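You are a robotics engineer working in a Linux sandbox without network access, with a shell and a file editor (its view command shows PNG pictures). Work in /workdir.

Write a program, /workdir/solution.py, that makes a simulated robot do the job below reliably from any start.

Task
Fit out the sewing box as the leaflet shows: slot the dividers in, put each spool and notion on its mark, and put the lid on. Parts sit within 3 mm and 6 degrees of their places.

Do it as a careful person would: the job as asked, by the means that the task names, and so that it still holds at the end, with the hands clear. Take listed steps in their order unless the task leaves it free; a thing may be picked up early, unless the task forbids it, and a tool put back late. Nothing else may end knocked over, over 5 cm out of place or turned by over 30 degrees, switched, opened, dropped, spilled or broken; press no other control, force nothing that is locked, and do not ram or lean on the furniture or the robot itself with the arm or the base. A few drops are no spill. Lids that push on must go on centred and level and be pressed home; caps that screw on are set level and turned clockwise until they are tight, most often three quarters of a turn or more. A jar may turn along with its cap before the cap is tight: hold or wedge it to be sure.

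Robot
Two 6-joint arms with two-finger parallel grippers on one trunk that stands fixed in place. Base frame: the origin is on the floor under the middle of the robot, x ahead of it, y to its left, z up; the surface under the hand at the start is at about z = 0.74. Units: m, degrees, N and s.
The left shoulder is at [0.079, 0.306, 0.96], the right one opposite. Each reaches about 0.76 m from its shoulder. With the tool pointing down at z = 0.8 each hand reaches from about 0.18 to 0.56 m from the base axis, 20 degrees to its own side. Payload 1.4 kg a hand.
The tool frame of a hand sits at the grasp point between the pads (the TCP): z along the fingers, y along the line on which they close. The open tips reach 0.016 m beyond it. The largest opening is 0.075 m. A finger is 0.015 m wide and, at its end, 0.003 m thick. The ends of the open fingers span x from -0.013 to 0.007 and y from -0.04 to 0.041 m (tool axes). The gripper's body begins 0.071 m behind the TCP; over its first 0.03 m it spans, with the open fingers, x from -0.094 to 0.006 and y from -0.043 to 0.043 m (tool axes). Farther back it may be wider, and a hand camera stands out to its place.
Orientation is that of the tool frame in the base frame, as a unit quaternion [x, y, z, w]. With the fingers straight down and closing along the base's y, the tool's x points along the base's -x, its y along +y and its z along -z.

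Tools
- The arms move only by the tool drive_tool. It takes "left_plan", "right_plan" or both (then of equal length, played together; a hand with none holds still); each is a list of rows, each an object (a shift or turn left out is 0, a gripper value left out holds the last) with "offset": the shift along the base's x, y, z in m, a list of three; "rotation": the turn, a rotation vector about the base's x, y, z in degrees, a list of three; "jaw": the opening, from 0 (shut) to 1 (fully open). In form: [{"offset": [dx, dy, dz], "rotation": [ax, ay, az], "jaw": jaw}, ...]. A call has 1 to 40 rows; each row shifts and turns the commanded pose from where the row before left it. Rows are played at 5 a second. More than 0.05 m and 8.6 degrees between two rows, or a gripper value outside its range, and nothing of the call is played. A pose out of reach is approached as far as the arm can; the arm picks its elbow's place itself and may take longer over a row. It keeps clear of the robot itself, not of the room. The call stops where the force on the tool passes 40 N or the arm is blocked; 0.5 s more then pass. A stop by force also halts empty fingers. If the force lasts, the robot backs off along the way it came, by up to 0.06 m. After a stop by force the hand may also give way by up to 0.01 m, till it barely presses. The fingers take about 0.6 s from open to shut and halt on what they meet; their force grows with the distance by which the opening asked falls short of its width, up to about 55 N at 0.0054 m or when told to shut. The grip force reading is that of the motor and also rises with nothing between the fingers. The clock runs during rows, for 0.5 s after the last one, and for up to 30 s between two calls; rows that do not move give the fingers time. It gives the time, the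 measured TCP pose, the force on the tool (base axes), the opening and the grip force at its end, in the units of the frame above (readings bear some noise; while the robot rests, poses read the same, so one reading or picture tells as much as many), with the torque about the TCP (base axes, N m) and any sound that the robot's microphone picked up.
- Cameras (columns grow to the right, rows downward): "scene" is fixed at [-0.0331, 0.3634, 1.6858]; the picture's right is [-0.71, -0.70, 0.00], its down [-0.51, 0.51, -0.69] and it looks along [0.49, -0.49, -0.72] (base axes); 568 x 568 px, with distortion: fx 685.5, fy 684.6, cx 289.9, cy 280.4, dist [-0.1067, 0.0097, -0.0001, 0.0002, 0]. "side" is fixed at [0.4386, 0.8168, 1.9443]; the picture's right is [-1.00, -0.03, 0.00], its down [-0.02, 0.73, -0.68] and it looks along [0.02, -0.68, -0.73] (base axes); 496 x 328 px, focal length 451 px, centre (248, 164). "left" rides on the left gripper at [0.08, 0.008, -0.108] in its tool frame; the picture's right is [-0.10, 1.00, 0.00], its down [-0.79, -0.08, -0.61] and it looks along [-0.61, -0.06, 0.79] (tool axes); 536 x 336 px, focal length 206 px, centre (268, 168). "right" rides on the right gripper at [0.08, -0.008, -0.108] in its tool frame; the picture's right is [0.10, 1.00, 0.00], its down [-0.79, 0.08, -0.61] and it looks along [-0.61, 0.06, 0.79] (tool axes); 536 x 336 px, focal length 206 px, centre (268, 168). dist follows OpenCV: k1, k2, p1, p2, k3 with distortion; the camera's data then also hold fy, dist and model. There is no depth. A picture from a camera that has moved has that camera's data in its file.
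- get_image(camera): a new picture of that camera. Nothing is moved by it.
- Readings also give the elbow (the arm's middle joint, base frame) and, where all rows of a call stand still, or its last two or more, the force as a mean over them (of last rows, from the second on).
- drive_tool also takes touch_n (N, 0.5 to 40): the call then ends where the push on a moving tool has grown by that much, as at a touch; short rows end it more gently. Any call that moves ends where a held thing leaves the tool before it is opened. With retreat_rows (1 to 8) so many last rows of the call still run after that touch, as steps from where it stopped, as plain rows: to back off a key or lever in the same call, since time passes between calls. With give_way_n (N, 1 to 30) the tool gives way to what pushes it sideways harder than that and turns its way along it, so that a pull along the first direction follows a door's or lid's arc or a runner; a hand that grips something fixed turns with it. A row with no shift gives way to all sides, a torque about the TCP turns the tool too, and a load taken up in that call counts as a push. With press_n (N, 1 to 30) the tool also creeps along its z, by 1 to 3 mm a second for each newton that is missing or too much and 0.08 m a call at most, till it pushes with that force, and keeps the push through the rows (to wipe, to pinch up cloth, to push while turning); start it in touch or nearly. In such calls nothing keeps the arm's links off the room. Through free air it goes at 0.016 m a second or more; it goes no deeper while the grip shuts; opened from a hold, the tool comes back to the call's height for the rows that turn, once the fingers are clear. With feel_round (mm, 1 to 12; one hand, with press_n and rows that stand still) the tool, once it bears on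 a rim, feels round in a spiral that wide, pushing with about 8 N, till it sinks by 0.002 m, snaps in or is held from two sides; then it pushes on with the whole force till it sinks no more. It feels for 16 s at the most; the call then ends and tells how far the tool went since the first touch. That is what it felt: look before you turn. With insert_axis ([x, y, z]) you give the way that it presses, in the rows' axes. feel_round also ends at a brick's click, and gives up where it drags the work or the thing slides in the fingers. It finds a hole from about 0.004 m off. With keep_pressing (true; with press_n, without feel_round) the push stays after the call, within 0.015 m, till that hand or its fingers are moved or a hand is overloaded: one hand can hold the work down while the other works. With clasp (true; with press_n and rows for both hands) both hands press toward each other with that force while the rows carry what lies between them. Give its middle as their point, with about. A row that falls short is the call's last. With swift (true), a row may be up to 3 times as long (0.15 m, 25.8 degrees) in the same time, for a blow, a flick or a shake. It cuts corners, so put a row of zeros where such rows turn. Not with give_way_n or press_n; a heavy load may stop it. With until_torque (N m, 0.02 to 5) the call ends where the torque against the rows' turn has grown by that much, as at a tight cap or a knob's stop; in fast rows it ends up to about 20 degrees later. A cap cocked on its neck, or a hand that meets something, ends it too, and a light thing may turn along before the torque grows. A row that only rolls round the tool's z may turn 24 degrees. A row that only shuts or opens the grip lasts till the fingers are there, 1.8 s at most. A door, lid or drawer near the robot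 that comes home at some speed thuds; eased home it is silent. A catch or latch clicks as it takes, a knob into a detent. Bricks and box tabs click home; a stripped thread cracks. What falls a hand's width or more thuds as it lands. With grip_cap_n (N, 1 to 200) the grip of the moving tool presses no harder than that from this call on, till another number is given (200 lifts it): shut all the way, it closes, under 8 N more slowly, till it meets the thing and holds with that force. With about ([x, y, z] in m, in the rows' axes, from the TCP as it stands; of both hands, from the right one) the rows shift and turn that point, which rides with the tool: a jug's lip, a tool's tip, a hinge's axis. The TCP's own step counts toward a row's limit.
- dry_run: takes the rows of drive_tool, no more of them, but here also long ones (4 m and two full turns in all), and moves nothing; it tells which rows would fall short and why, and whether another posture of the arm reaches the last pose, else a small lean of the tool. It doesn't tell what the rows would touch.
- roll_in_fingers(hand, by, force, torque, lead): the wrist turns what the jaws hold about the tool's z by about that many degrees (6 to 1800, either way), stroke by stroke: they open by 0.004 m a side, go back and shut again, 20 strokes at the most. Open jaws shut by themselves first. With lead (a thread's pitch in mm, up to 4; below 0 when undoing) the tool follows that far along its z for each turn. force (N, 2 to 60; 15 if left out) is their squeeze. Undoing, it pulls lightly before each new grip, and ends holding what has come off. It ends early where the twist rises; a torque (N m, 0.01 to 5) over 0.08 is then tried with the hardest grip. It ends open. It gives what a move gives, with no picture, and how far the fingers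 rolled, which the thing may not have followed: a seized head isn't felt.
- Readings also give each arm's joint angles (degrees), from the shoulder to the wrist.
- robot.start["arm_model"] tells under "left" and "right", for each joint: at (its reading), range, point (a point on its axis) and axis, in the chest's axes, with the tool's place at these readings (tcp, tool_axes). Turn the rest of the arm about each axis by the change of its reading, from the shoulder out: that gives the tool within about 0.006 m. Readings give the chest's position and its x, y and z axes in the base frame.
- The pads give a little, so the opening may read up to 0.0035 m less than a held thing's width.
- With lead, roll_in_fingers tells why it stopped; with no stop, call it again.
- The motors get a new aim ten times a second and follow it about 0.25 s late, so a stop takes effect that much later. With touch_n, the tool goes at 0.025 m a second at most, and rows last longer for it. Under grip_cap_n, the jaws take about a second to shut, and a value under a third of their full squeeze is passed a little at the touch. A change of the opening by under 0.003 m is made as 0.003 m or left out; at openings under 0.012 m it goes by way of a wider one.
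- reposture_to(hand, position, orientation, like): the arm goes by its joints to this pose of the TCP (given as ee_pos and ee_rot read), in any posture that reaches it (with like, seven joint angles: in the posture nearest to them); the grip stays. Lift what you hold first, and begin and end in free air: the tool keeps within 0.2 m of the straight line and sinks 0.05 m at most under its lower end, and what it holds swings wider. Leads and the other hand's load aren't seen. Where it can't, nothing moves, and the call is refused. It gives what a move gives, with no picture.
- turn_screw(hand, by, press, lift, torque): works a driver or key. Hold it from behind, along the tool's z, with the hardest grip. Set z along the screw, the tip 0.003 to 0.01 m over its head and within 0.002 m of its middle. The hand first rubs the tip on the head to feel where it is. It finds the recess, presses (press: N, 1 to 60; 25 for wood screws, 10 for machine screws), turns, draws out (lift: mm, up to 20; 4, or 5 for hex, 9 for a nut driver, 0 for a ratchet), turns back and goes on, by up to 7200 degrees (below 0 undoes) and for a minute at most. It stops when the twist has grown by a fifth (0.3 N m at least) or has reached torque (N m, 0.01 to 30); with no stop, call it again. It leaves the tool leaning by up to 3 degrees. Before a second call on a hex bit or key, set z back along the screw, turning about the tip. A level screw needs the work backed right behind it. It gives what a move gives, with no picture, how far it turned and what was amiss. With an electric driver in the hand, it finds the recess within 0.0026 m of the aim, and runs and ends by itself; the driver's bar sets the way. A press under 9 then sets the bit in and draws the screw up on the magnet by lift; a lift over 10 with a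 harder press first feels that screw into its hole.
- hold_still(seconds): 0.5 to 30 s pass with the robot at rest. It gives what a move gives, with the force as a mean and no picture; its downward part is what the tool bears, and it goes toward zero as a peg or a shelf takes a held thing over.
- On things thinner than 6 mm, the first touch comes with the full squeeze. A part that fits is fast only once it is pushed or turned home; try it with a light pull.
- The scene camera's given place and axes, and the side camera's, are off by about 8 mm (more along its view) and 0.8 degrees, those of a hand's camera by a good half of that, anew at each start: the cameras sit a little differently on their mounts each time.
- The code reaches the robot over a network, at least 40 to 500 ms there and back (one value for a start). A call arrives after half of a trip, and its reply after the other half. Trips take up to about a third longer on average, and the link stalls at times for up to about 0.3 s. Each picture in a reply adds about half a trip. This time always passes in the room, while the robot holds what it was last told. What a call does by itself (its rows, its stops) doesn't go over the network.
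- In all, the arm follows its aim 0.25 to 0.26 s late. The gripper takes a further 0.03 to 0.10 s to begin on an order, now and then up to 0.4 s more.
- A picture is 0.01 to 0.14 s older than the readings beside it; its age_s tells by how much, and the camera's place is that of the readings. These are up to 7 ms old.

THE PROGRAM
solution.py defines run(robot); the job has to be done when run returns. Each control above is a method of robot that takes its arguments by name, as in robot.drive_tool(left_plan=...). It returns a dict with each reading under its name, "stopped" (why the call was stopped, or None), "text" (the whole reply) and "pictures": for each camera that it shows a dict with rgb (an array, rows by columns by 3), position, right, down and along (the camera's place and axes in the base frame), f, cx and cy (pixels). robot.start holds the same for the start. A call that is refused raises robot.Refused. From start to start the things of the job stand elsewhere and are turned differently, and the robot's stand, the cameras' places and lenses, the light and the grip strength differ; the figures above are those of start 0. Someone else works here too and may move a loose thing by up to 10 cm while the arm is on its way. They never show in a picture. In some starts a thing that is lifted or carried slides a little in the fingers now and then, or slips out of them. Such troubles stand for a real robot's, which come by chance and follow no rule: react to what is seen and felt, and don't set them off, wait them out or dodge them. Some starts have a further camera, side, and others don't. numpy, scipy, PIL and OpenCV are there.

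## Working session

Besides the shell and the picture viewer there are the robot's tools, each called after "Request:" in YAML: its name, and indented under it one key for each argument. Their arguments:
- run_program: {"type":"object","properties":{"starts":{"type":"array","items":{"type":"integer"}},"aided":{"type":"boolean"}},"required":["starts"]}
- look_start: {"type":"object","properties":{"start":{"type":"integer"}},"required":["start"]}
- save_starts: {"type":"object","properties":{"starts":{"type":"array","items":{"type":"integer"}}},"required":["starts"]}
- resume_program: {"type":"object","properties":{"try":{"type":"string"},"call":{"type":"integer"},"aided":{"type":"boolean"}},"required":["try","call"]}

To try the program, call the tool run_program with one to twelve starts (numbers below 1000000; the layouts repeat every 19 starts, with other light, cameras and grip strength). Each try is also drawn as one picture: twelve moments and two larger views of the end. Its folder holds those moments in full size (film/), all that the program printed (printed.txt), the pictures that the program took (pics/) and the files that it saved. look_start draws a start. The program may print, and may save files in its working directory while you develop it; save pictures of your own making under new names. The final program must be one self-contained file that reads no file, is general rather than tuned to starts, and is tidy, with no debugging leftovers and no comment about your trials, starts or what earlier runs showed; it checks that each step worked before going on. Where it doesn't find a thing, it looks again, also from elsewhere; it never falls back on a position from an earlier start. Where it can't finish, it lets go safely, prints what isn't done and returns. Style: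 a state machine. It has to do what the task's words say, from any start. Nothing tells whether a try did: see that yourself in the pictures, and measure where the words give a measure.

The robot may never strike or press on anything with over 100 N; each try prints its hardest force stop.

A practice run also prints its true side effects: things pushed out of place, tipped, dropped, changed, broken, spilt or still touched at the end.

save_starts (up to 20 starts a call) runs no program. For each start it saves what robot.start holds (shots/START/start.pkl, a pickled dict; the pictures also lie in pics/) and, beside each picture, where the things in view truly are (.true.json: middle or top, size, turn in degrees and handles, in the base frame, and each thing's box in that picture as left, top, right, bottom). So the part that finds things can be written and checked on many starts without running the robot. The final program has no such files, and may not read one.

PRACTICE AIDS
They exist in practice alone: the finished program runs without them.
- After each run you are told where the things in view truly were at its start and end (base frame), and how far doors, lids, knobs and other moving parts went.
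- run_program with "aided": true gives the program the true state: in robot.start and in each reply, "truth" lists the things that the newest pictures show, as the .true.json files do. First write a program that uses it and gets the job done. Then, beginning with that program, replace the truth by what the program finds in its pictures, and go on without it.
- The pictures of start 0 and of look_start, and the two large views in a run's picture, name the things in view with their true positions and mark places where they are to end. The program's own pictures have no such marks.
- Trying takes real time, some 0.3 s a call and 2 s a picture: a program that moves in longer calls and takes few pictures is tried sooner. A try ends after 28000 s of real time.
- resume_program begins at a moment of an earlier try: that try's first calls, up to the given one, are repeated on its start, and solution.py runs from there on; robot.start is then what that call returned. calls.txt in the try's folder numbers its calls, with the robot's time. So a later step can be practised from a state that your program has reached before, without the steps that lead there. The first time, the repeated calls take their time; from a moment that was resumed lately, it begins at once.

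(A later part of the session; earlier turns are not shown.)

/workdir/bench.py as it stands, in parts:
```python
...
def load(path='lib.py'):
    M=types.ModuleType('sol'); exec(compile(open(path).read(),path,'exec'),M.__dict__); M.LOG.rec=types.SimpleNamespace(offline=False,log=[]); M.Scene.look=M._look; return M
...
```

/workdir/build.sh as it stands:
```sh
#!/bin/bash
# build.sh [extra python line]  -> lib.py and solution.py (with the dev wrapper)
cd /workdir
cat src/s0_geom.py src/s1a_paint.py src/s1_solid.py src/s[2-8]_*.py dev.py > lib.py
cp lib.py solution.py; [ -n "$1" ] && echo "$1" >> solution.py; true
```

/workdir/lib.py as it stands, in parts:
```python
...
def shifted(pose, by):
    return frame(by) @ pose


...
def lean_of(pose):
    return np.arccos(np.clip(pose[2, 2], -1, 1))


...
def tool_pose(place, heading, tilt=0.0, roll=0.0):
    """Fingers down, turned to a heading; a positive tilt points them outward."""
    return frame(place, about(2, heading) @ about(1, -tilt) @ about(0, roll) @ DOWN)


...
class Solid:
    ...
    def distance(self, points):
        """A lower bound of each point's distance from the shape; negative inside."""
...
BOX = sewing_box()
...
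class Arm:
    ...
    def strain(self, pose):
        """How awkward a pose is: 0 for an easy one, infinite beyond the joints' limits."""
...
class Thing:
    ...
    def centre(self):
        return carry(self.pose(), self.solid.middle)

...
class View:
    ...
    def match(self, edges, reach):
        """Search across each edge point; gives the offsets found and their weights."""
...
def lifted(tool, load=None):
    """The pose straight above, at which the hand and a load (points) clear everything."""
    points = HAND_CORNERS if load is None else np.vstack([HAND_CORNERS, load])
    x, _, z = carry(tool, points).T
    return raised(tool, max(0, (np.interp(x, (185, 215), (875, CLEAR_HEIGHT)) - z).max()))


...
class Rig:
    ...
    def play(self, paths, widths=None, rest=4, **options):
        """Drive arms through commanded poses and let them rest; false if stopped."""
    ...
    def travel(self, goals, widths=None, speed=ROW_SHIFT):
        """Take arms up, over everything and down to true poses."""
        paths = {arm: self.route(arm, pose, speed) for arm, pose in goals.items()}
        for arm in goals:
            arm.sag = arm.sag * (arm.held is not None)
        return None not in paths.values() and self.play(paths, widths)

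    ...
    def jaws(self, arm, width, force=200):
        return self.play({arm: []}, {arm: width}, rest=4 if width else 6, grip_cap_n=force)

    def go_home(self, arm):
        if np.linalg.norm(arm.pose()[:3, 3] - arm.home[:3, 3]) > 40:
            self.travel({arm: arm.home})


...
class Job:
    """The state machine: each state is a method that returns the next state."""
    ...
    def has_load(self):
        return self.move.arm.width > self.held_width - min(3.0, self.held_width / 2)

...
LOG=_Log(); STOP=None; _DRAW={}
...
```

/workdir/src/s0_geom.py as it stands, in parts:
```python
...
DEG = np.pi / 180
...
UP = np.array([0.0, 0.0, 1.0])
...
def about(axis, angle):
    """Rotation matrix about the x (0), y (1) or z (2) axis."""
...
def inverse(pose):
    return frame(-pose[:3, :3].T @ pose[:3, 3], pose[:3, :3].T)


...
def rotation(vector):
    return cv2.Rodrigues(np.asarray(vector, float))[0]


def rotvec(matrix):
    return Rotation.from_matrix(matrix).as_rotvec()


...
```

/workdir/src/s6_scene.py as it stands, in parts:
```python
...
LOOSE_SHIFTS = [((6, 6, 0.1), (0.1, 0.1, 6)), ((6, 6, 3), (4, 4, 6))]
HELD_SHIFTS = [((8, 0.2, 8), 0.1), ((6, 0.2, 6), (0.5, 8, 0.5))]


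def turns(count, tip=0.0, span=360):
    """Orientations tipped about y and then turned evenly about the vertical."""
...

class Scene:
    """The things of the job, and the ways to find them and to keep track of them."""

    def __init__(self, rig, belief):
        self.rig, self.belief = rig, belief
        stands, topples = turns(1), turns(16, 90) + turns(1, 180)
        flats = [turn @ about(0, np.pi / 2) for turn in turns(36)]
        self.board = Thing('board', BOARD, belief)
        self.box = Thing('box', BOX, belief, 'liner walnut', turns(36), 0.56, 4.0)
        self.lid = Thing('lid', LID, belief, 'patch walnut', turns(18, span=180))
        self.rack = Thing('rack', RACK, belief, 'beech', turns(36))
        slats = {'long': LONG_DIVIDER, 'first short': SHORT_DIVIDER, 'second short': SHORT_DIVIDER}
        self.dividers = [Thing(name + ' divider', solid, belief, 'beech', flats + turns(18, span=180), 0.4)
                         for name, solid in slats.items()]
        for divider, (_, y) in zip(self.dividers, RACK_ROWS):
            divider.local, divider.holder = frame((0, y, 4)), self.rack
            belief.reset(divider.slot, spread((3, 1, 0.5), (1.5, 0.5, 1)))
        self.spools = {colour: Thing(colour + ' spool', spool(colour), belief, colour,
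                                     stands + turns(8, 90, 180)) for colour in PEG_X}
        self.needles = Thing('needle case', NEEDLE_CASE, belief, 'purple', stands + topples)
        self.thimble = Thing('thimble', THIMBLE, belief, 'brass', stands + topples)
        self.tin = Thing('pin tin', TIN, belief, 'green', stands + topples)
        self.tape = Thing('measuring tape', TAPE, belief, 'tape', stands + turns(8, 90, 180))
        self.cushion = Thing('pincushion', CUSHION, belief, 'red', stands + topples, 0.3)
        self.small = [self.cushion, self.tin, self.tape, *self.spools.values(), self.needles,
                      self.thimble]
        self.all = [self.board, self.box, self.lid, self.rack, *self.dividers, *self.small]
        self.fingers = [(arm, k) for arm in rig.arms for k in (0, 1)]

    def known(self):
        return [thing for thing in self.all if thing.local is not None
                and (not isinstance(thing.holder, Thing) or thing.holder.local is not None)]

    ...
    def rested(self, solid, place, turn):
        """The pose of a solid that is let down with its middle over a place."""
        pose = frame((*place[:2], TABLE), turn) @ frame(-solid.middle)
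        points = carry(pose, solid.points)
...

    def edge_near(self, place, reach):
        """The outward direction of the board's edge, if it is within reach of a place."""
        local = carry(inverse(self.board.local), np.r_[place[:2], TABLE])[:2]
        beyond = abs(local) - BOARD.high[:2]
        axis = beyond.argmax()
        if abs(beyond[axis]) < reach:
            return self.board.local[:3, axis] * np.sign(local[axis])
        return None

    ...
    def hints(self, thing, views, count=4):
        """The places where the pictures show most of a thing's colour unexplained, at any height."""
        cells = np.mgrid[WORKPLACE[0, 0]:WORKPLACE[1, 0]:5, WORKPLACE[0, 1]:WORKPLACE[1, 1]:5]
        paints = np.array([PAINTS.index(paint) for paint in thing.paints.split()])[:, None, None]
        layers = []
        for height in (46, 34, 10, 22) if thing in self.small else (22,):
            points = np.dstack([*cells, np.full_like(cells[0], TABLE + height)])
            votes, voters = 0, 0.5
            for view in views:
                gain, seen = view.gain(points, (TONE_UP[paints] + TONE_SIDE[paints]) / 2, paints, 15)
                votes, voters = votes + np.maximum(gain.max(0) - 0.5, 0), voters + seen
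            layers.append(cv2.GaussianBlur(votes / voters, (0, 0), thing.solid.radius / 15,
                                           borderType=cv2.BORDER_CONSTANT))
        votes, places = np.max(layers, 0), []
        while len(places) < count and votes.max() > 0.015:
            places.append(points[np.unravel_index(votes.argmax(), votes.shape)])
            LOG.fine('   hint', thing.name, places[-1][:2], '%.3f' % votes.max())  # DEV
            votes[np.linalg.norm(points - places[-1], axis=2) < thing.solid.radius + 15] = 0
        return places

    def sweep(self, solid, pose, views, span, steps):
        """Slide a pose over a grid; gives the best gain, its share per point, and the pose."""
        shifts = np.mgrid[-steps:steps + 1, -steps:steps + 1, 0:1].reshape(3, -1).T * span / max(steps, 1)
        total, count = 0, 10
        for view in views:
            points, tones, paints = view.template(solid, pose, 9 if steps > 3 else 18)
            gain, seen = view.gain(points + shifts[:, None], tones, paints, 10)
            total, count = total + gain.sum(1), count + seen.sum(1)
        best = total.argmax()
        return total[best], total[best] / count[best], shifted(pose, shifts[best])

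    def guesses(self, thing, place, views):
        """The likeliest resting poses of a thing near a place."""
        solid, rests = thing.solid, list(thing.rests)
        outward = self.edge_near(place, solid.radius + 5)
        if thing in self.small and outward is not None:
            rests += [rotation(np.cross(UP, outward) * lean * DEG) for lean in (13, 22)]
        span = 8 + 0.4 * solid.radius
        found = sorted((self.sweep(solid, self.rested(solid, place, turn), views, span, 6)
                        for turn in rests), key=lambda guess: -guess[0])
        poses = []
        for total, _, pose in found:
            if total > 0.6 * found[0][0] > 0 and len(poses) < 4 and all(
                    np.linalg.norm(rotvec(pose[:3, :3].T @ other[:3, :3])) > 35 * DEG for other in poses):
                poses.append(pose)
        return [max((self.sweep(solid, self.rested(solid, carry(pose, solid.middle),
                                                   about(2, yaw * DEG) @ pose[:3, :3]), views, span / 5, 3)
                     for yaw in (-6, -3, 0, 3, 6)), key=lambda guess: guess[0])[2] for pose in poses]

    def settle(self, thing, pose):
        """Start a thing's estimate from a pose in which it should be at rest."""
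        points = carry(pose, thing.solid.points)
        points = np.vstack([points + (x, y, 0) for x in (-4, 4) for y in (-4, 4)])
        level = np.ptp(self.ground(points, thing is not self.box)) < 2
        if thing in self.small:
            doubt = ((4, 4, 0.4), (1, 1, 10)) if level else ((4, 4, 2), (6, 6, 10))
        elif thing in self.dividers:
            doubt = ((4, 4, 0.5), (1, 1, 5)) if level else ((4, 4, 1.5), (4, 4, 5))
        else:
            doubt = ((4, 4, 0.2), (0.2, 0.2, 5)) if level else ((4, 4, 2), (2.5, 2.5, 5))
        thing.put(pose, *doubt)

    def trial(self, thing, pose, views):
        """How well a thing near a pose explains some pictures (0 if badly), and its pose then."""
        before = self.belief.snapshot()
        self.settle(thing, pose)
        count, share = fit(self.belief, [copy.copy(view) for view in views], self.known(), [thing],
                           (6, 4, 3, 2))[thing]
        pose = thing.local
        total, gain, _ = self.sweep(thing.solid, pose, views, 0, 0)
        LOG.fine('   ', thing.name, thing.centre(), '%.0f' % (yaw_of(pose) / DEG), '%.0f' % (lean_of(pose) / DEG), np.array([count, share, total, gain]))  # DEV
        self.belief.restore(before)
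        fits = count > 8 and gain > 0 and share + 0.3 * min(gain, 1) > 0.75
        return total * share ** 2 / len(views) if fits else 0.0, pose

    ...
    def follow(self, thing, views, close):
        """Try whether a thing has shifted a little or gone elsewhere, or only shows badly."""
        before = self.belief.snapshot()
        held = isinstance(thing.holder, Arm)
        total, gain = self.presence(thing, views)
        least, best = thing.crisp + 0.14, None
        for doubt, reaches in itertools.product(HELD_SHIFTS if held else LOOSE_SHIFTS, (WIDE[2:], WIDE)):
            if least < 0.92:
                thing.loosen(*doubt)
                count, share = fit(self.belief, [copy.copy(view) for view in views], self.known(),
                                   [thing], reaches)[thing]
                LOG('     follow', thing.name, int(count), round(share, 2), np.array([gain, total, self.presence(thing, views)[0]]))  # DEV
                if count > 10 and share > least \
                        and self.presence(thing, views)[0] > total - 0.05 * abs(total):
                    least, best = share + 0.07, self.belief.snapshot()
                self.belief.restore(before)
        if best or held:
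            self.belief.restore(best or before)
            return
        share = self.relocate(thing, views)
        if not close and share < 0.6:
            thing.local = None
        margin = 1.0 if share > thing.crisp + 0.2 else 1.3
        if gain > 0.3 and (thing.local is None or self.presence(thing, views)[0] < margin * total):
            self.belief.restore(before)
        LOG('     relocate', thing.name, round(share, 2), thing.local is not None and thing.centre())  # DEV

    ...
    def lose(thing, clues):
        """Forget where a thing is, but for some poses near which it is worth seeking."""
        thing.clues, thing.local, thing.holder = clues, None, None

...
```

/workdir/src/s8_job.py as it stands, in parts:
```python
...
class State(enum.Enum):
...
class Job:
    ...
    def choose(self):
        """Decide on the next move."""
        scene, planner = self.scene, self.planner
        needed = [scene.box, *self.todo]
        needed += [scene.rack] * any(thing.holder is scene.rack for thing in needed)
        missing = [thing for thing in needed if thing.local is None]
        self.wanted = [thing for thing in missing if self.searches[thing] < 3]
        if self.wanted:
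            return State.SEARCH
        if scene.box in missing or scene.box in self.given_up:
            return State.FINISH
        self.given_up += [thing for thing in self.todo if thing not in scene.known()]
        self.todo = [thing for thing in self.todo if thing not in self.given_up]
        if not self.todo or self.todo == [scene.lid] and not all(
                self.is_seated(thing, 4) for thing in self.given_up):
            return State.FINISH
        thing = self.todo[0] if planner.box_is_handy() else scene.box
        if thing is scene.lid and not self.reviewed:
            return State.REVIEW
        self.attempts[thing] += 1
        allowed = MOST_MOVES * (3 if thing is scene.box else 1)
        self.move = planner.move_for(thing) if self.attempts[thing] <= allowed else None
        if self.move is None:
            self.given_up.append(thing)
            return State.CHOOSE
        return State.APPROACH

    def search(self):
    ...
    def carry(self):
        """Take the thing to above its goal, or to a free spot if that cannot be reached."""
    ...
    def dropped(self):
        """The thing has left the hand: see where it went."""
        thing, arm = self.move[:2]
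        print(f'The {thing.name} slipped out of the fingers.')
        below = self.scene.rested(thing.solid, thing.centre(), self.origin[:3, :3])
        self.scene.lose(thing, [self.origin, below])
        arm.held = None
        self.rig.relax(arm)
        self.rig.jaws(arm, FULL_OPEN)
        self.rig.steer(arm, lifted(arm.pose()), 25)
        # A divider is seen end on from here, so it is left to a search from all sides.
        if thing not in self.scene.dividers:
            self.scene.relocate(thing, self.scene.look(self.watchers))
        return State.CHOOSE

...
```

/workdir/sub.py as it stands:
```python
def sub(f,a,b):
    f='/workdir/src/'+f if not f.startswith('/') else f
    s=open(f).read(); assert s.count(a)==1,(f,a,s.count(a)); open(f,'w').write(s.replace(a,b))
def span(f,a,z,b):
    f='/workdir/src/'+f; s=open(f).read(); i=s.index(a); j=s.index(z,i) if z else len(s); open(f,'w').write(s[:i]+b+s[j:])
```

View /workdir/v/a.png

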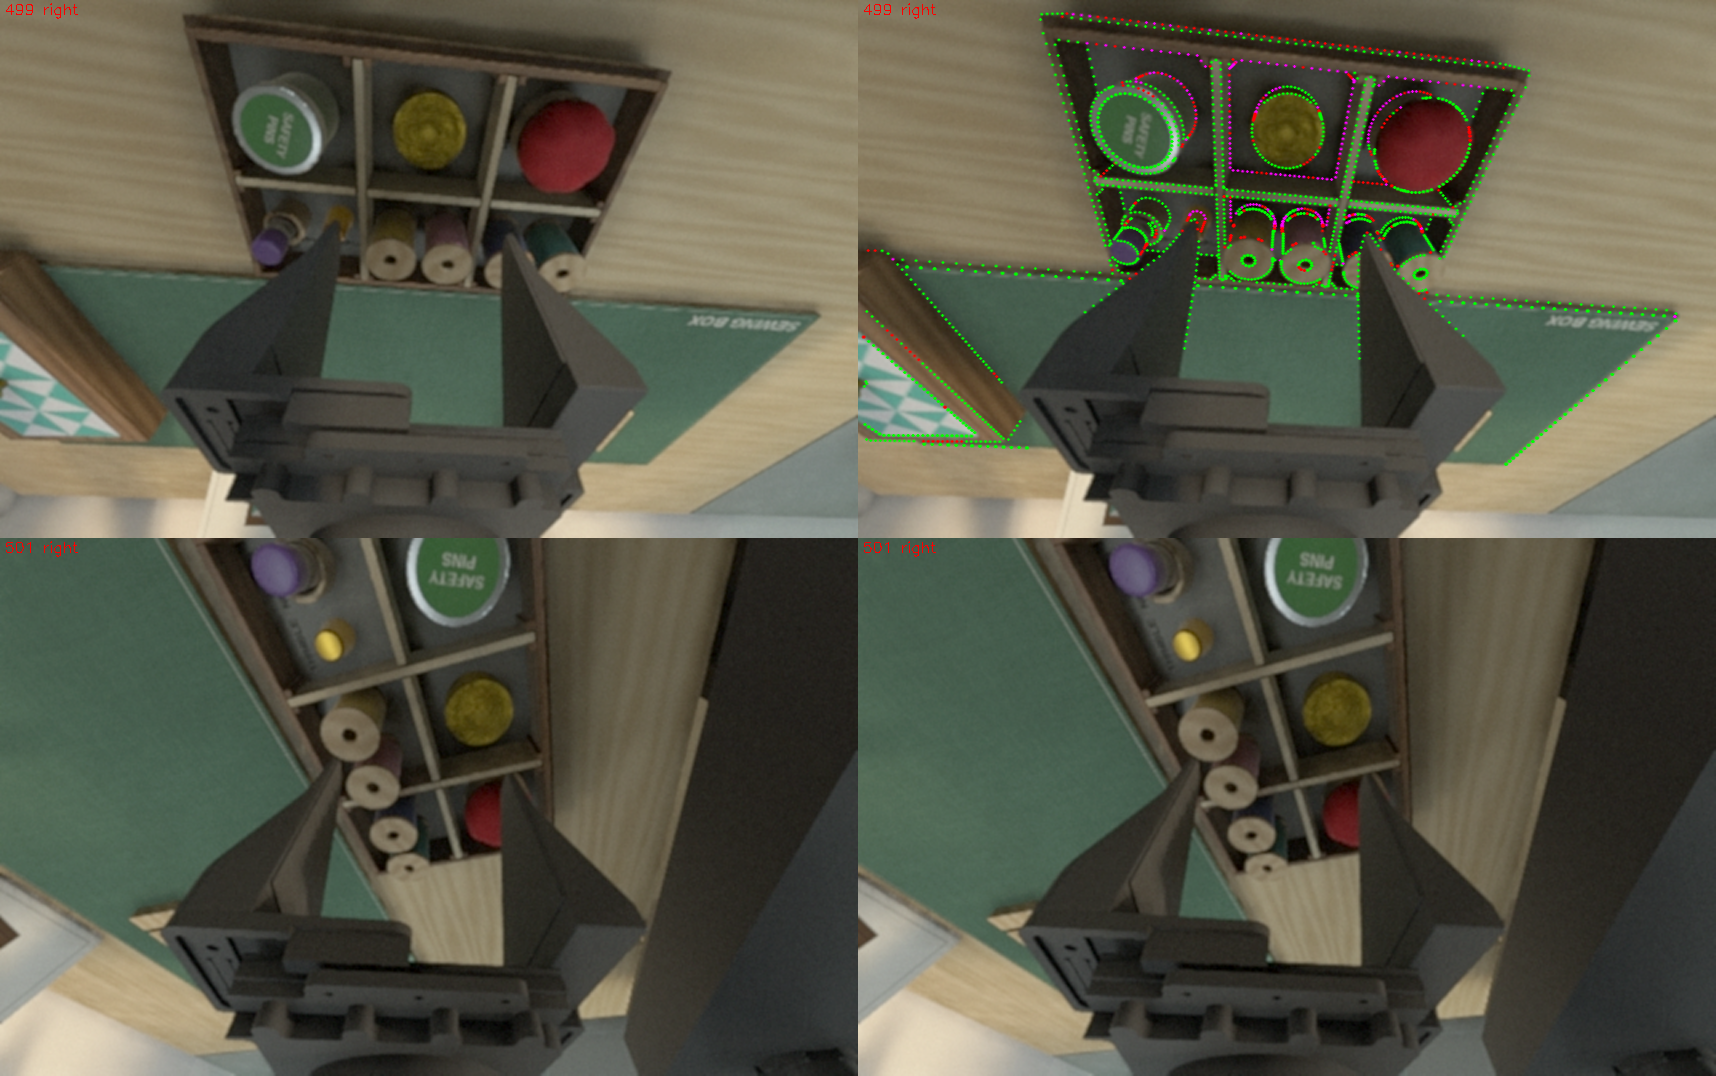

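View /workdir/v/b.png

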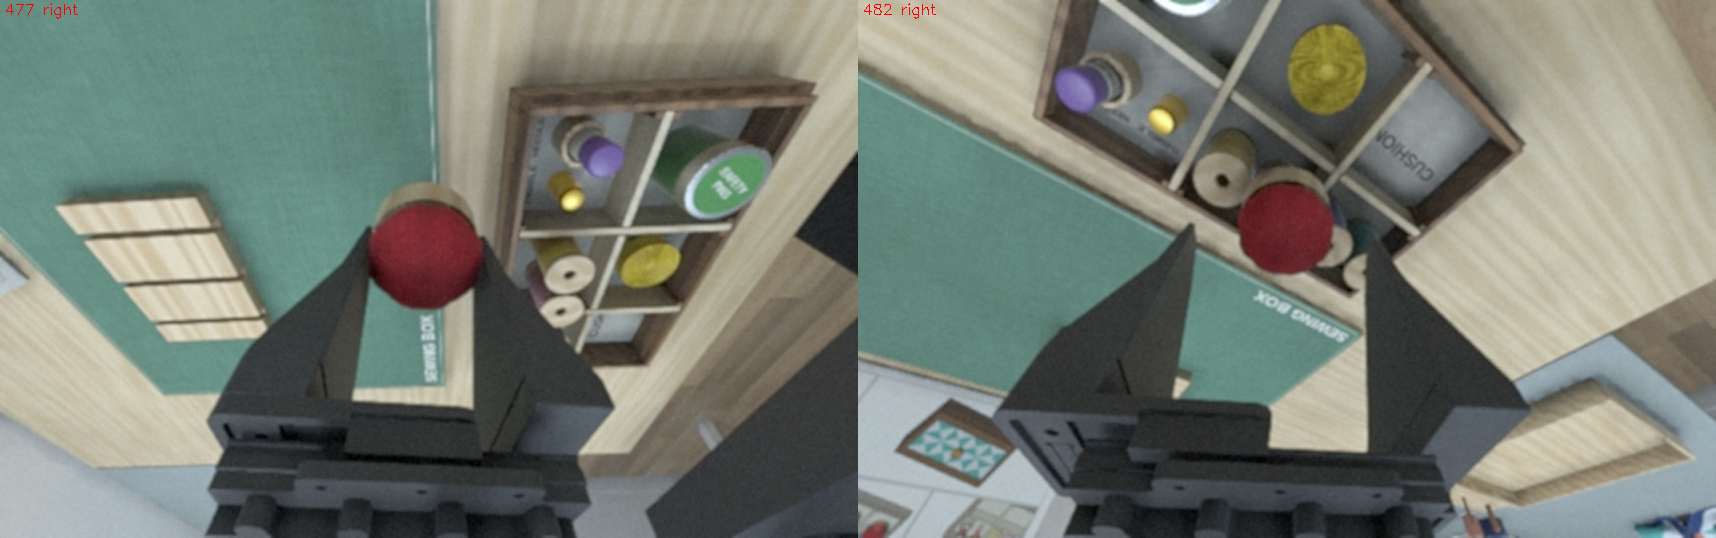

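```bash
cd /workdir; cat hook_drop.py; cat src/s1a_paint.py; sed -n 1,200p src/s0_geom.py | grep -E "^def |^[A-Z_, ]+ =" ; cat t_margin.py | head -30
```

```text
_st=Rig.steer
_N=Counter()
def _steer(s,arm,pose,speed=12.):
    r=_st(s,arm,pose,speed)
    th=arm.held
    if speed==WHEN.get(th and th.name) and not _N[th.name]:
        _N[th.name]+=1; LOG('   FORCED DROP',th.name); _st(s,arm,frame(arm.pose()[:3,3]+(0,ASIDE[th.name][0],0),about(0,ASIDE[th.name][1]*DEG)@arm.pose()[:3,:3])); s.jaws(arm,30); s.jaws(arm,0)
    return r
Rig.steer=_steer
def STOP(job,st):
    if st is State.CHOOSE:
        LOG('   believed',[(d.name[:6],d.local is not None and (d.centre(),round(yaw_of(d.pose())/DEG),round(lean_of(d.pose())/DEG),d.pose()[:3,2].round(1))) for d in job.scene.dividers if d in job.todo and _N[d.name]])
    return len(LOG.rec.log)>520 or not any(d in job.todo for d in job.scene.dividers)
# ------------------------------------------------------------------ paints

# A tone is log brightness, log red/green and log blue/green.  Each paint has
# its tone facing up, its tone facing sideways, and the deviations of both.
PALETTE = {
    'table': ((4.95, 0.09, -0.22), (4.40, 0.09, -0.25), (0.28, 0.04, 0.05)),
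    'board': ((4.46, -0.33, -0.16), (4.00, -0.30, -0.20), (0.28, 0.05, 0.05)),
    'black': ((4.10, -0.02, -0.02), (3.80, -0.01, -0.04), (0.45, 0.07, 0.08)),
    'walnut': ((4.33, 0.20, -0.27), (3.88, 0.19, -0.32), (0.28, 0.08, 0.08)),
    'liner': ((5.15, -0.01, -0.05), (4.70, 0.00, -0.10), (0.25, 0.04, 0.04)),
    'beech': ((4.93, 0.10, -0.23), (4.35, 0.08, -0.26), (0.28, 0.06, 0.06)),
    'ledge': ((4.40, 0.08, -0.26), (4.35, 0.08, -0.26), (0.28, 0.06, 0.06)),
    'patch': ((4.81, -0.16, -0.02), (4.40, -0.16, -0.06), (0.35, 0.30, 0.10)),
    'hole': ((3.81, 0.17, -0.35), (3.60, 0.17, -0.35), (0.40, 0.08, 0.12)),
    'teal': ((4.65, -0.58, -0.03), (4.31, -0.46, -0.12), (0.27, 0.10, 0.06)),
    'blue': ((4.30, -0.30, 0.50), (4.03, -0.17, 0.31), (0.25, 0.11, 0.12)),
    'pink': ((4.88, 0.37, 0.15), (4.46, 0.33, 0.06), (0.27, 0.07, 0.07)),
    'yellow': ((4.68, 0.15, -0.92), (4.27, 0.20, -0.86), (0.25, 0.06, 0.15)),
    'purple': ((4.60, 0.22, 0.50), (4.04, 0.21, 0.36), (0.30, 0.10, 0.15)),
    'white': ((5.15, 0.00, -0.04), (4.75, 0.00, -0.13), (0.25, 0.06, 0.07)),
    'brass': ((4.37, 0.20, -0.92), (3.80, 0.03, -1.05), (0.35, 0.18, 0.20)),
    'red': ((4.29, 1.14, 0.08), (3.82, 1.15, 0.00), (0.25, 0.20, 0.10)),
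    'green': ((4.51, -0.44, -0.48), (3.94, -0.43, -0.55), (0.28, 0.14, 0.11)),
    'steel': ((4.80, -0.03, -0.02), (4.50, 0.02, -0.18), (0.35, 0.14, 0.08)),
    'tape': ((4.60, 0.13, -1.06), (4.23, 0.13, -1.11), (0.22, 0.06, 0.14)),
}
PAINTS = list(PALETTE)
TONE_UP, TONE_SIDE, TONE_SPREAD = np.array(list(PALETTE.values())).transpose(1, 0, 2)
LOG_TO_TONE = np.array([[1 / 3, 1, 0], [1 / 3, -1, -1], [1 / 3, 0, 1]])
TONE_TO_LOG = np.linalg.inv(LOG_TO_TONE)


def tone(rgb):
    return np.log(rgb + 10.0) @ LOG_TO_TONE


def shade(paint, normal):
    """The tone to expect of a painted surface."""
    return TONE_SIDE[paint] + (TONE_UP - TONE_SIDE)[paint] * np.maximum(normal[..., 2:], -0.3)


def oddness(tones, expected, paint):
    """Squared distance of tones from the expected ones, in deviations."""
    return (((tones - expected) / TONE_SPREAD[paint]) ** 2).sum(-1)


def likelihood(tones, expected, paint):
    """Log likelihood of tones, with a floor for what no model explains."""
    usual = -3.5 * np.log1p(oddness(tones, expected, paint) / 5) - np.log(TONE_SPREAD[paint]).sum(-1)
    return np.maximum(usual, 0.5)


DEG = np.pi / 180
TABLE = 740.0
UP = np.array([0.0, 0.0, 1.0])
def unit(v):
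def about(axis, angle):
def frame(place=(0, 0, 0), turn=None):
def flat(x, y, z, yaw=0.0):
def inverse(pose):
def carry(pose, points):
def rotation(vector):
def rotvec(matrix):
def nudge(step):
def shifted(pose, by):
def raised(pose, height):
def between(a, b, share):
def twists(pose):
def yaw_of(pose):
def lean_of(pose):
def differ(a, b, shift, turn):
def spread(shift, turn):
DOWN = np.diag([-1.0, 1.0, -1.0])
UPPER_ARM = 264.0
FOREARM = np.array([245.0, 0.0, 60.0])
WRIST = 74.0
WRIST_TO_TCP = np.array([44.0, 0.0, 166.3])
JOINT_LOW = np.array([-100, -60, 33, -86, -82, -114]) * DEG
JOINT_HIGH = np.array([100, 100, 165, 86, 82, 114]) * DEG
def tool_pose(place, heading, tilt=0.0, roll=0.0):
def chain(shoulder, q):
def solve_joints(shoulder, pose):
from ds import *
import sys,json,glob,re,os
from t_plan import truth
from t_find import NM
def go(run):
    R=rp.Replay(run); S.LOG.rec=S._Rec; job=Job(R); sc=job.scene; rec=[]
    S.LOG.fine=lambda *a: rec.append(a)
    t0=time.time(); job.survey(); T=truth(int(run.split('start')[1])%19); out=[]
    T=[t for n,k,r in R.log for t in r.get('truth') or []][::-1]+T
    off=sc.dividers[0].centre()[:2]-1000*np.array([t['centre'][:2] for t in T if t['name']=='long divider'][0])
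    for th in [sc.box,sc.lid,sc.rack,*sc.small]:
        ts=[t for t in T if th.name.endswith(NM.get(t['name'],'?'))]
        if th is sc.rack: ts=[dict(centre=np.array([t for t in T if t['name']=='long divider'][0]['centre'])+(0,.042,-.002),tilt=0)]
        if not ts: continue
        c=1000*np.array(ts[0]['centre'])+np.r_[off,0]; rad=th.solid.radius+8
        h=[(np.linalg.norm(a[2]-c[:2]),float(a[3]),k) for k,a in enumerate(a for a in rec if a[0]=='   hint' and a[1]==th.name)]
        good=[x for x in h if x[0]<rad]
        tr=[(np.linalg.norm(a[2]-c),a[5],float(a[4])) for a in rec if a[0]=='   ' and a[1]==th.name]
        acc=lambda q:q[1]+.3*min(q[3],1) if q[3]>0 and q[0]>8 else 0
        ok=lambda d,l: d<5 and (abs(l-ts[0]['tilt'])<25 or job.planner.reversible(th) and abs(180-l-ts[0]['tilt'])<25)
        g=max([(q[2]*q[1]**2,acc(q)) for d,q,l in tr if ok(d,l)],default=(0,0)); b=max([q[2]*q[1]**2 for d,q,l in tr if not ok(d,l) and acc(q)>.75],default=0)
        msg=''
        if th.local is None: msg+=' MISSING'
        else:
            e=np.linalg.norm((th.centre()-c)*(1,1,th is not sc.rack))
            if not ok(e,lean_of(th.pose())/DEG): msg+=' WRONG(%.0f,%.0f)'%(e,lean_of(th.pose())/DEG)
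        if not good or good[0][1]<.1 or good[0][2]>1: msg+=' hint%s'%(good and np.round(good[0],2).tolist())
        if g[1]<.85: msg+=' acc%.2f'%g[1]
        if b>.7*g[0]: msg+=' rival%.2f'%(b/max(g[0],1))
        if msg and '-v' in sys.argv: print(th.name,c,ts[0]['tilt'],*[a[2:] for a in rec if a[1]==th.name],sep='\n')
```

```bash
cd /workdir; python3 - <<'E'
from sub import sub,span
sub('s6_scene.py','''class Scene:
''','''def likeliest(found, count):
    """The poses of the best of some sweeps that differ in their orientation."""
    found, poses = sorted(found, key=lambda guess: -guess[0]), []
    for total, _, pose in found:
        if total > 0.6 * found[0][0] > 0 and len(poses) < count and all(
                np.linalg.norm(rotvec(pose[:3, :3].T @ other[:3, :3])) > 35 * DEG for other in poses):
            poses.append(pose)
    return poses


class Scene:
''')
sub('s6_scene.py','''belief, 'brass', stands + topples)''','''belief, 'brass', stands + topples, 0.35)''')
sub('s6_scene.py','''    def edge_near(self, place, reach):
''','''    def over_box(self, points):
        """Which points are over the box, once it is being fitted out."""
        if self.box.local is None or self.dividers[0].holder is self.rack:
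            return np.zeros(points.shape[:-1], bool)
        return (abs(carry(inverse(self.box.pose()), points)[..., :2]) < BOX.high[:2] + 8).all(-1)

    def intrusion(self, thing):
        """The share of a thing that would be inside other things."""
        points = carry(thing.pose(), thing.solid.points)
        return np.any([other.solid.distance(carry(inverse(other.pose()), points)) < -1.5
                       for other in self.known() if other is not thing], 0).mean()

    def edge_near(self, place, reach):
''')
sub('s6_scene.py','''        for height in (46, 34, 10, 22) if thing in self.small else (22,):''','''        for height in (82, 70, 58, 46, 34, 10, 22) if thing in self.small else (22,):''')
sub('s6_scene.py','''            layers.append(cv2.GaussianBlur(votes / voters, (0, 0), thing.solid.radius / 15,
                                           borderType=cv2.BORDER_CONSTANT))''','''            votes = votes / voters * (self.over_box(points) | (height < 50))
            layers.append(cv2.GaussianBlur(votes, (0, 0), thing.solid.radius / 15,
                                           borderType=cv2.BORDER_CONSTANT))''')
sub('s6_scene.py','''    def sweep(self, solid, pose, views, span, steps):
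        """Slide a pose over a grid; gives the best gain, its share per point, and the pose."""
        shifts = np.mgrid[-steps:steps + 1, -steps:steps + 1, 0:1].reshape(3, -1).T * span / max(steps, 1)
''','''    def sweep(self, solid, pose, views, span, steps, rises=(0,)):
        """Slide a pose over a grid; gives the best gain, its share per point, and the pose."""
        line = np.arange(-steps, steps + 1) * span / max(steps, 1)
        shifts = np.array(list(itertools.product(line, line, rises)))
''')
span('s6_scene.py','''        solid, rests = thing.solid, list(thing.rests)
''','''        return [max((self.sweep(solid, self.rested''','''        solid, rests = thing.solid, list(thing.rests)
        span = 8 + 0.4 * solid.radius
        if thing in self.small and self.over_box(place):
            # It may lie at any angle, on or against whatever is in there.
            found = [self.sweep(solid, self.rested(solid, place, turn), views, span, 4, range(0, 50, 7))
                     for turn in TUMBLES]
            return [self.sweep(solid, pose, views, span / 5, 2, (-3, 0, 3))[2]
                    for pose in likeliest(found, 6)]
        outward = self.edge_near(place, solid.radius + 5)
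        if thing in self.small and outward is not None:
            rests += [rotation(np.cross(UP, outward) * lean * DEG) for lean in (13, 22)]
        poses = likeliest([self.sweep(solid, self.rested(solid, place, turn), views, span, 6)
                           for turn in rests], 4)
''')
sub('s6_scene.py','''HELD_SHIFTS = [((8, 0.2, 8), 0.1), ((6, 0.2, 6), (0.5, 8, 0.5))]
''','''HELD_SHIFTS = [((8, 0.2, 8), 0.1), ((6, 0.2, 6), (0.5, 8, 0.5))]
TUMBLES = [rotation(about(2, heading * DEG)[:, 0] * tip * DEG) for tip in (0, 20, 42, 66, 90, 120, 150, 180)
           for heading in range(0, 360 if tip % 180 else 1, 30 if 40 < tip < 140 else 45)]
''')
sub('s6_scene.py','''        if thing in self.small:
            doubt = ((4, 4, 0.4), (1, 1, 10)) if level''','''        if thing in self.small and self.over_box(carry(pose, thing.solid.middle)):
            doubt = (4, 12)
        elif thing in self.small:
            doubt = ((4, 4, 0.4), (1, 1, 10)) if level''')
sub('s6_scene.py','''        total, gain, _ = self.sweep(thing.solid, pose, views, 0, 0)
''','''        total, gain, _ = self.sweep(thing.solid, pose, views, 0, 0)
        clear = thing not in self.small or self.intrusion(thing) < 0.12
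''')
sub('s6_scene.py','np.array([count, share, total, gain]))','np.array([count, share, total, gain, self.intrusion(thing)]))')
sub('s6_scene.py','''        fits = count > 8 and gain''','''        fits = clear and count > 8 and gain''')
sub('s6_scene.py','''        if best or held:
''','''        if best or held or thing.holder is self.box and gain > 0.3:
''')
sub('s8_job.py','''        if self.move is None:
            self.given_up.append(thing)
            return State.CHOOSE
        return State.APPROACH
''','''        if self.move is not None:
            return State.APPROACH
        if thing.holder is None and self.searches[thing] < 2 and self.attempts[thing] < allowed:
            self.searches[thing] += 1
            scene.lose(thing, [thing.pose()])
        else:
            self.given_up.append(thing)
        return State.CHOOSE
''')
sub('s8_job.py','''        # A divider is seen end on from here, so it is left to a search from all sides.
        if thing not in self.scene.dividers:
''','''        # One picture is not enough for a divider, seen end on, or for what may lie at any height.
        if thing not in self.scene.dividers and not self.scene.over_box(below[:3, 3]):
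''')
E
sed -n '/def guesses/,/def settle/p' src/s6_scene.py; grep -n "def carry" -A3 src/s0_geom.py;  grep -n "def spread" -A5 src/s0_geom.py; python3 -c "
import json;print(json.load(open('shots/0/pics/000_scene.true.json'))[:2] if isinstance(json.load(open('shots/0/pics/000_scene.true.json')),list) else str(json.load(open('shots/0/pics/000_scene.true.json')))[:700])"; grep -n "^NM" t_find.py
```

```text
    def guesses(self, thing, place, views):
        """The likeliest resting poses of a thing near a place."""
        solid, rests = thing.solid, list(thing.rests)
        span = 8 + 0.4 * solid.radius
        if thing in self.small and self.over_box(place):
            # It may lie at any angle, on or against whatever is in there.
            found = [self.sweep(solid, self.rested(solid, place, turn), views, span, 4, range(0, 50, 7))
                     for turn in TUMBLES]
            return [self.sweep(solid, pose, views, span / 5, 2, (-3, 0, 3))[2]
                    for pose in likeliest(found, 6)]
        outward = self.edge_near(place, solid.radius + 5)
        if thing in self.small and outward is not None:
            rests += [rotation(np.cross(UP, outward) * lean * DEG) for lean in (13, 22)]
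        poses = likeliest([self.sweep(solid, self.rested(solid, place, turn), views, span, 6)
                           for turn in rests], 4)
        return [max((self.sweep(solid, self.rested(solid, carry(pose, solid.middle),
                                                   about(2, yaw * DEG) @ pose[:3, :3]), views, span / 5, 3)
                     for yaw in (-6, -3, 0, 3, 6)), key=lambda guess: guess[0])[2] for pose in poses]

    def settle(self, thing, pose):
56:def carry(pose, points):
57-    return points @ pose[:3, :3].T + pose[:3, 3]
58-
59-
107:def spread(shift, turn):
108-    """Covariance of a pose from its deviations in mm and in degrees."""
109-    return np.diag(np.r_[np.ones(3) * shift, np.ones(3) * turn * DEG] ** 2)
110-
111-
112-# -------------------------------------------------------------- kinematics
{'time_s': 0.0, 'things': [{'name': 'sewing box', 'centre': [0.622, -0.313, 0.766], 'size': [0.226, 0.146, 0.036], 'yaw': 93.0, 'tilt': 0, 'foot_top_z': [0.748, 0.784], 'box': [226, 211, 359, 318]}, {'name': 'long divider', 'centre': [0.638, -0.04, 0.766], 'size': [0.209, 0.004, 0.028], 'yaw': 0.0, 'tilt': 0, 'foot_top_z': [0.752, 0.78], 'box': [141, 296, 219, 372]}, {'name': 'short divider', 'centre': [0.638, 0.002, 0.766], 'size': [0.129, 0.004, 0.028], 'yaw': 0.0, 'tilt': 0, 'foot_top_z': [0.752, 0.78], 'box': [135, 321, 184, 373]}, {'name': 'short divider', 'centre': [0.638, 0.044, 0.766], 'size': [0.129, 0.004, 0.028], 'yaw': 0.0, 'tilt': 0, 'foot_top_z': [0.752, 0.78], 'box': [116, 333
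3:NM={'sewing box':'box','long divider':'long divider','short divider':'short divider','teal wooden spool':'teal spool','blue wooden spool':'blue spool','pink wooden spool':'pink spool','yellow wooden spool':'yellow spool','brass thimble':'thimble','needle case':'needle case','red pincushion':'pincushion','rolled measuring tape':'measuring tape','safety pin tin':'pin tin','sewing box lid':'lid'}
```

```bash
cd /workdir; cat > hook_box.py <<'E'
_NM={'teal spool':'teal wooden spool','blue spool':'blue wooden spool','pink spool':'pink wooden spool','yellow spool':'yellow wooden spool','thimble':'brass thimble','needle case':'needle case','pincushion':'red pincushion','measuring tape':'rolled measuring tape','pin tin':'safety pin tin'}
_N=Counter(); _carry=Job.carry; _R=[]
def _dropping(s):
    th,arm=s.move[:2]
    if not _R: _R.append(np.random.default_rng(int(s.scene.box.pose()[1,3]*1000)%9973))
    R=_R[0]
    if s.move.final and th in s.scene.small and not _N[th.name]:
        _N[th.name]+=1; s.rig.go_home(s.rig.other(arm))
        seat=s.planner.seats[th].pose[:2,3]
        for k in range(20):
            p=seat+R.normal(0,7,2) if R.random()<.25 else R.uniform(-1,1,2)*(100,62)
            tool=lifted(tool_pose(carry(s.scene.box.pose(),np.r_[p,0]),R.uniform(-50,50)*DEG,np.arccos(-s.move.grip.pose[2,2])+R.normal(0,4)*DEG),carry(th.local,th.solid.points))
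            if arm.strain(tool)<2: break
        a=R.uniform(0,7); d=np.array([np.cos(a),np.sin(a),0])*R.uniform(0,14)
        s.rig.travel({arm:shifted(tool,-2*d)},speed=25); LOG('   FORCED DROP',th.name,p)
        if s.has_load(): s.rig.play({arm:[shifted(arm.aim,k*d) for k in range(1,4)]},{arm:arm.width+12}); s.rig.jaws(arm,0)
        return State.DROPPED
    return _carry(s)
Job.carry=_dropping
def STOP(job,st):
    if st in(State.APPROACH,State.GRASP) or st is State.CHOOSE and job.todo:
        th=job.todo[0] if st is State.CHOOSE else job.move.thing
        if th.name in _NM and _N[th.name] and th.local is not None and st is not State.APPROACH:
            T={}
            for n,k,r in LOG.rec.log[-16:]: T.update({t['name']:t for t in r.get('truth') or []})
            t,b=T.get(_NM[th.name]),T.get('sewing box')
            if t and b:
                c=(np.array(t['centre'])-b['centre'])*1000; B=job.scene.box
                LOG('   TRUTH',th.name,c@B.pose()[:3,:3]+(0,0,18),t['tilt'],'believed',carry(inverse(B.pose()),th.centre()),round(lean_of(th.pose())/DEG))
    return len(LOG.rec.log)>1900 or st is State.APPROACH and job.move.thing is job.scene.lid and job.move.final
E
./build.sh "$(cat hook_box.py)"; cat > bbox.py <<'E'
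import sys,re
for run in sys.argv[1:]:
    print('==',run); on=False; cur=''
    short=dict(APPROACH='A',GRASP='G',CARRY='C',SET_DOWN='S',LINE_UP='u',INSERT='I',EASE_IN='E',LOWER='L',RELEASE='R',CHECK='k',CHOOSE='|',DROPPED='D')
    last=None
    for l in open(f'runs/{run}/log.txt'):
        l=re.sub(r' +',' ',l.strip()).replace('[ ','[')
        if l.startswith('FORCED'): on=True; print(cur); cur=l[12:]+' '; name=l[12:].split(' [')[0]; last=None
        elif not on: continue
        elif m:=re.match(r'\[(\d+) t=(\d+)\] (\w+) ?(.*)',l):
            if m[3]=='APPROACH': cur+=m[1]+('' if m[4]==name else '('+m[4][:5]+')')
            cur+=short.get(m[3],m[3])
        elif l.startswith('TRUTH'):
            a,b=l.split(name if name in l else 'TRUTH')[1].split('believed'); f=lambda s:[round(float(x)) for x in re.findall(r'-?\d+\.?\d*',s)]
            a,b=f(a),f(b); bad=max(abs(x-y) for x,y in zip(a[:3],b[:3]))>4 or min(abs(a[3]-b[3]),abs(180-a[3]-b[3]) if 'spool' in l or 'tape' in l else 999)>9
            if last is None or bad: cur+=f' T{a}'+(f' B{b} ' if bad else ' ')
            last=1
        elif l.startswith('plan') and 'inf' in l: cur+='x'
        elif l.startswith('relocate'): cur+='<'+l[9:].split(' [')[0]+'>'
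        elif l.startswith('!!'): cur+='!'
        elif 'Error' in l: cur+=l
    print(cur)
E
```

```text
(no output)
```

Request:
run_program:
  starts: [212,214]
  aided: true

```text
start 212: the program ran to its end; ended at 3414 s after 1400 calls; force stops 0; side effects: none; picture: runs/032_start212/film.png
truly, at the start (base frame, m): sewing box middle [0.638, -0.228, 0.766], turned -90.0 degrees; long divider middle [0.638, -0.04, 0.766], turned 0.0 degrees; short divider middle [0.638, 0.002, 0.766], turned 0.0 degrees; short divider middle [0.638, 0.044, 0.766], turned 0.0 degrees; teal wooden spool middle [0.465, -0.265, 0.77], turned 31.0 degrees; blue wooden spool middle [0.386, -0.237, 0.762], turned 41.0 degrees; pink wooden spool middle [0.416, 0.159, 0.754], turned 92.0 degrees; yellow wooden spool middle [0.407, 0.099, 0.754], turned -86.0 degrees; brass thimble middle [0.384, -0.328, 0.752], turned -94.0 degrees; needle case middle [0.388, -0.292, 0.763], turned 162.0 degrees; red pincushion middle [0.453, -0.068, 0.769], turned 127.0 degrees; rolled measuring tape middle [0.428, -0.463, 0.754], turned -22.0 degrees; safety pin tin middle [0.474, -0.386, 0.769], turned 89.0 degrees; sewing box lid middle [0.651, -0.607, 0.776], turned 136.0 degrees; caddy middle [0.51, 0.556, 0.771], turned -90.0 degrees; green project board middle [0.598, -0.228, 0.744], turned -90.0 degrees
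truly, at the end (base frame, m): sewing box middle [0.329, 0.0, 0.758], turned -89.0 degrees; long divider middle [0.329, 0.0, 0.76], turned 91.0 degrees; short divider middle [0.329, 0.035, 0.76], turned 0.0 degrees; short divider middle [0.329, -0.036, 0.76], turned 1.0 degrees; teal wooden spool middle [0.363, 0.088, 0.768], turned -74.0 degrees; blue wooden spool middle [0.305, -0.077, 0.761], turned -90.0 degrees; pink wooden spool middle [0.363, 0.016, 0.768], turned -24.0 degrees; yellow wooden spool middle [0.364, -0.016, 0.768], turned 94.0 degrees; brass thimble middle [0.378, -0.052, 0.754], turned 124.0 degrees; needle case middle [0.345, 0.054, 0.768], turned -174.0 degrees; red pincushion middle [0.427, -0.083, 0.764], turned -45.0 degrees; rolled measuring tape middle [0.278, 0.011, 0.765], turned -97.0 degrees; safety pin tin middle [0.307, -0.182, 0.762], turned 138.0 degrees; sewing box lid middle [0.651, -0.607, 0.776], turned 136.0 degrees; caddy middle [0.51, 0.556, 0.771], turned -90.0 degrees; green project board middle [0.598, -0.228, 0.744], turned -90.0 degrees
The yellow spool slipped out of the fingers.
The pink spool slipped out of the fingers.
The pink spool slipped out of the fingers.
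The blue spool slipped out of the fingers.
The teal spool slipped out of the fingers.
The needle case slipped out of the fingers.
The thimble slipped out of the fingers.
The pin tin slipped out of the fingers.
The pin tin slipped out of the fingers.
The measuring tape slipped out of the fingers.
The pincushion slipped out of the fingers.
Not done: blue spool, needle case, thimble, pin tin, measuring tape, pincushion, lid

start 214: the program ran to its end; ended at 2001 s after 958 calls; force stops 0; side effects: none; picture: runs/032_start214/film.png
truly, at the start (base frame, m): sewing box middle [0.588, -0.128, 0.766], turned -90.0 degrees; long divider middle [0.588, 0.06, 0.766], turned 0.0 degrees; short divider middle [0.588, 0.102, 0.766], turned 0.0 degrees; short divider middle [0.588, 0.144, 0.766], turned 0.0 degrees; teal wooden spool middle [0.443, 0.147, 0.77], turned -52.0 degrees; blue wooden spool middle [0.479, 0.288, 0.762], turned -4.0 degrees; pink wooden spool middle [0.348, 0.053, 0.762], turned 164.0 degrees; yellow wooden spool middle [0.487, 0.005, 0.77], turned 93.0 degrees; brass thimble middle [0.357, 0.136, 0.752], turned -92.0 degrees; needle case middle [0.291, -0.063, 0.763], turned -70.0 degrees; red pincushion middle [0.483, 0.217, 0.769], turned -90.0 degrees; rolled measuring tape middle [0.338, -0.181, 0.749], turned -61.0 degrees; safety pin tin middle [0.419, -0.297, 0.769], turned 58.0 degrees; sewing box lid middle [0.576, -0.454, 0.776], turned 110.0 degrees; green project board middle [0.548, -0.128, 0.744], turned -90.0 degrees; caddy middle [0.46, 0.656, 0.771], turned -90.0 degrees
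truly, at the end (base frame, m): sewing box middle [0.31, -0.012, 0.758], turned -90.0 degrees; long divider middle [0.31, -0.012, 0.76], turned -90.0 degrees; short divider middle [0.31, 0.024, 0.76], turned 0.0 degrees; short divider middle [0.31, -0.048, 0.76], turned 0.0 degrees; teal wooden spool middle [0.345, 0.076, 0.768], turned 69.0 degrees; blue wooden spool middle [0.345, 0.043, 0.768], turned 54.0 degrees; pink wooden spool middle [0.345, 0.005, 0.768], turned -115.0 degrees; yellow wooden spool middle [0.344, -0.028, 0.768], turned 148.0 degrees; brass thimble middle [0.294, -0.058, 0.754], turned -104.0 degrees; needle case middle [0.345, -0.099, 0.77], turned -20.0 degrees; red pincushion middle [0.277, 0.06, 0.767], turned -120.0 degrees; rolled measuring tape middle [0.277, -0.012, 0.755], turned 6.0 degrees; safety pin tin middle [0.277, -0.082, 0.767], turned -109.0 degrees; sewing box lid middle [0.576, -0.454, 0.776], turned 109.0 degrees; caddy middle [0.46, 0.656, 0.771], turned -90.0 degrees; green project board middle [0.548, -0.128, 0.744], turned -90.0 degrees
The yellow spool slipped out of the fingers.
The pink spool slipped out of the fingers.
The blue spool slipped out of the fingers.
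The teal spool slipped out of the fingers.
The needle case slipped out of the fingers.
The thimble slipped out of the fingers.
The pin tin slipped out of the fingers.
The measuring tape slipped out of the fingers.
The pincushion slipped out of the fingers.
Not done: thimble, lid
```

```bash
cd /workdir; python3 bbox.py 032_start212 032_start214 | cut -c1-900
```

```text
== 032_start212

yellow spool [9.8 29.6] !D|SEARCH| T[157, 289, 23, 90] x231AGCSRk|253AGCSRk|276AGCuILRk|303(pink )AGCSRk|325(pink )AGC!
pink spool [15. -5.3] !D| T[-160, 21, 15, 90] 342AG!D| T[-160, 19, 45, 90] B[-201, 27, 23, 2] 355AG T[-160, 19, 45, 90] B[-200, 26, 22, 0] CuILRk|382(blue )AGC
blue spool [64.4 -44.4] D|SEARCH| T[89, -30, 20, 90] xxxxxxxxxxxx|SEARCH|xxxxxxxxxxxx|SEARCH|xxxxxxxxxxxx|458(teal )AGC
teal spool [-79.5 36.5] D|SEARCH| T[-73, 45, 28, 0] 498AGCuILRk|525(needl)AGC
needle case [-55.7 25.8] D|SEARCH| T[-51, 17, 29, 37] xxxxxxxxxxxx|SEARCH|xxxxxxxxxxxx|SEARCH|xxxxxxxxxxxx|602(thimb)AGC
thimble [56. 21.] D|SEARCH| T[52, 51, 18, 130] B[49, 50, 17, 31] xxxxxxxxxxxx|SEARCH| T[52, 51, 18, 130] B[49, 50, 17, 34] xxxxxxxxxxxx|SEARCH| T[52, 51, 18, 130] B[49, 49, 17, 36] xxxxxxxxxxxx| T[52, 51, 18, 130] B[49, 49, 17, 36] 679(pin t)AGC
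pin tin [-30.2 -61.4] D|SEARCH| T[9, -32, 26, 89] x718AGCSRk|742AGCS<thimble 0.55>Rk|762AGCu<thimble 0.76><thimble 0.46>IuIuIuIuIu<thimble 0.45>ICSRk|816AGCuI<thimble 0.72>uIuIuIuIuICSRk|876AGCuIuIuIuIuIuICSRk|938AGCuIuIuIuIuIuICSRk|1003AGCuIuI<thimble 0.62>uIuIuIuICSRk|1061A<thimble 0.77>G<thimble 0.57>CuIuIuIuIuIuICSRk|1121AGCu<thimble 0.35>I<thimble 0.5>u<thimble 0.55>I<thimble 0.55>u<thimble 0.53><thimble 0.45>I<thimble 0.71>u<thimble 0.71>I<thimble 0.6>u<thimble 0.55>I<thimble 0.7>uICSRk|1180A<thimble 0.54>G!D|1193A<thimble 0.58>GCuIuIuIuIuIu<thimble 0.67>ICSRk||1246(measu)AGC
measuring tape [-27.5 1.1] D|SEARCH| T[-12, -51, 25, 90] xxxxxxxxxxxx|SEARCH|xxxxxxxxxxxx|SEARCH|xxxxxxxxxxxx|1321(pincu)A<thimble 0.71>GC
pincushion [22.5 26.2] D|SEARCH| T[84, 97, 24, 166] xxxxxxxxxxxx|SEARCH|xxxxxxxxxxxx|SEARCH|xxxxxxxxxxxx|FINISH
== 032_start214

yellow spool [75.6 20.3] D|SEARCH| T[53, 16, 40, 45] 219AGCSRk|242AGCuILRk|270(pink )AGC
pink spool [16.7 -46.1] D|SEARCH| T[14, -43, 28, 0] 308AGCuILRk|338(blue )AGC
blue spool [35.5 40. ] D|SEARCH| T[4, 172, 23, 90] x377AGCSRk|398AGCSRk|418AGCuILRk|444(teal )AGC
teal spool [6.1 49.1] D|SEARCH| T[31, 132, 23, 90] 481AGCSRk|502AGCuILRk|532(needl)AGC
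needle case [61.1 43.9] D|SEARCH| T[75, 52, 29, 37] 567AGCuILRk|596(thimb)AGC
thimble [55.9 -2. ] D|SEARCH| T[48, -16, 14, 95] xxxxxxxxxx|SEARCH|xxxxxxxxxx|SEARCH|xxxxxxxxxx|673(pin t)AGC
pin tin [96.4 43.7] D|SEARCH| T[290, 276, 27, 89] x710AGCSRk|731AGCSRk|752AGCuILRk|779(measu)AGC
measuring tape [77.6 60.8] D|SEARCH| T[80, 60, 42, 18] 814AGCuILRk|842(pincu)AGC
pincushion [-55.5 -14.7] D|SEARCH| T[-80, -32, 29, 89] x880AGCSRk|905AGCSRk|929AGCuILRk|FINISH
```

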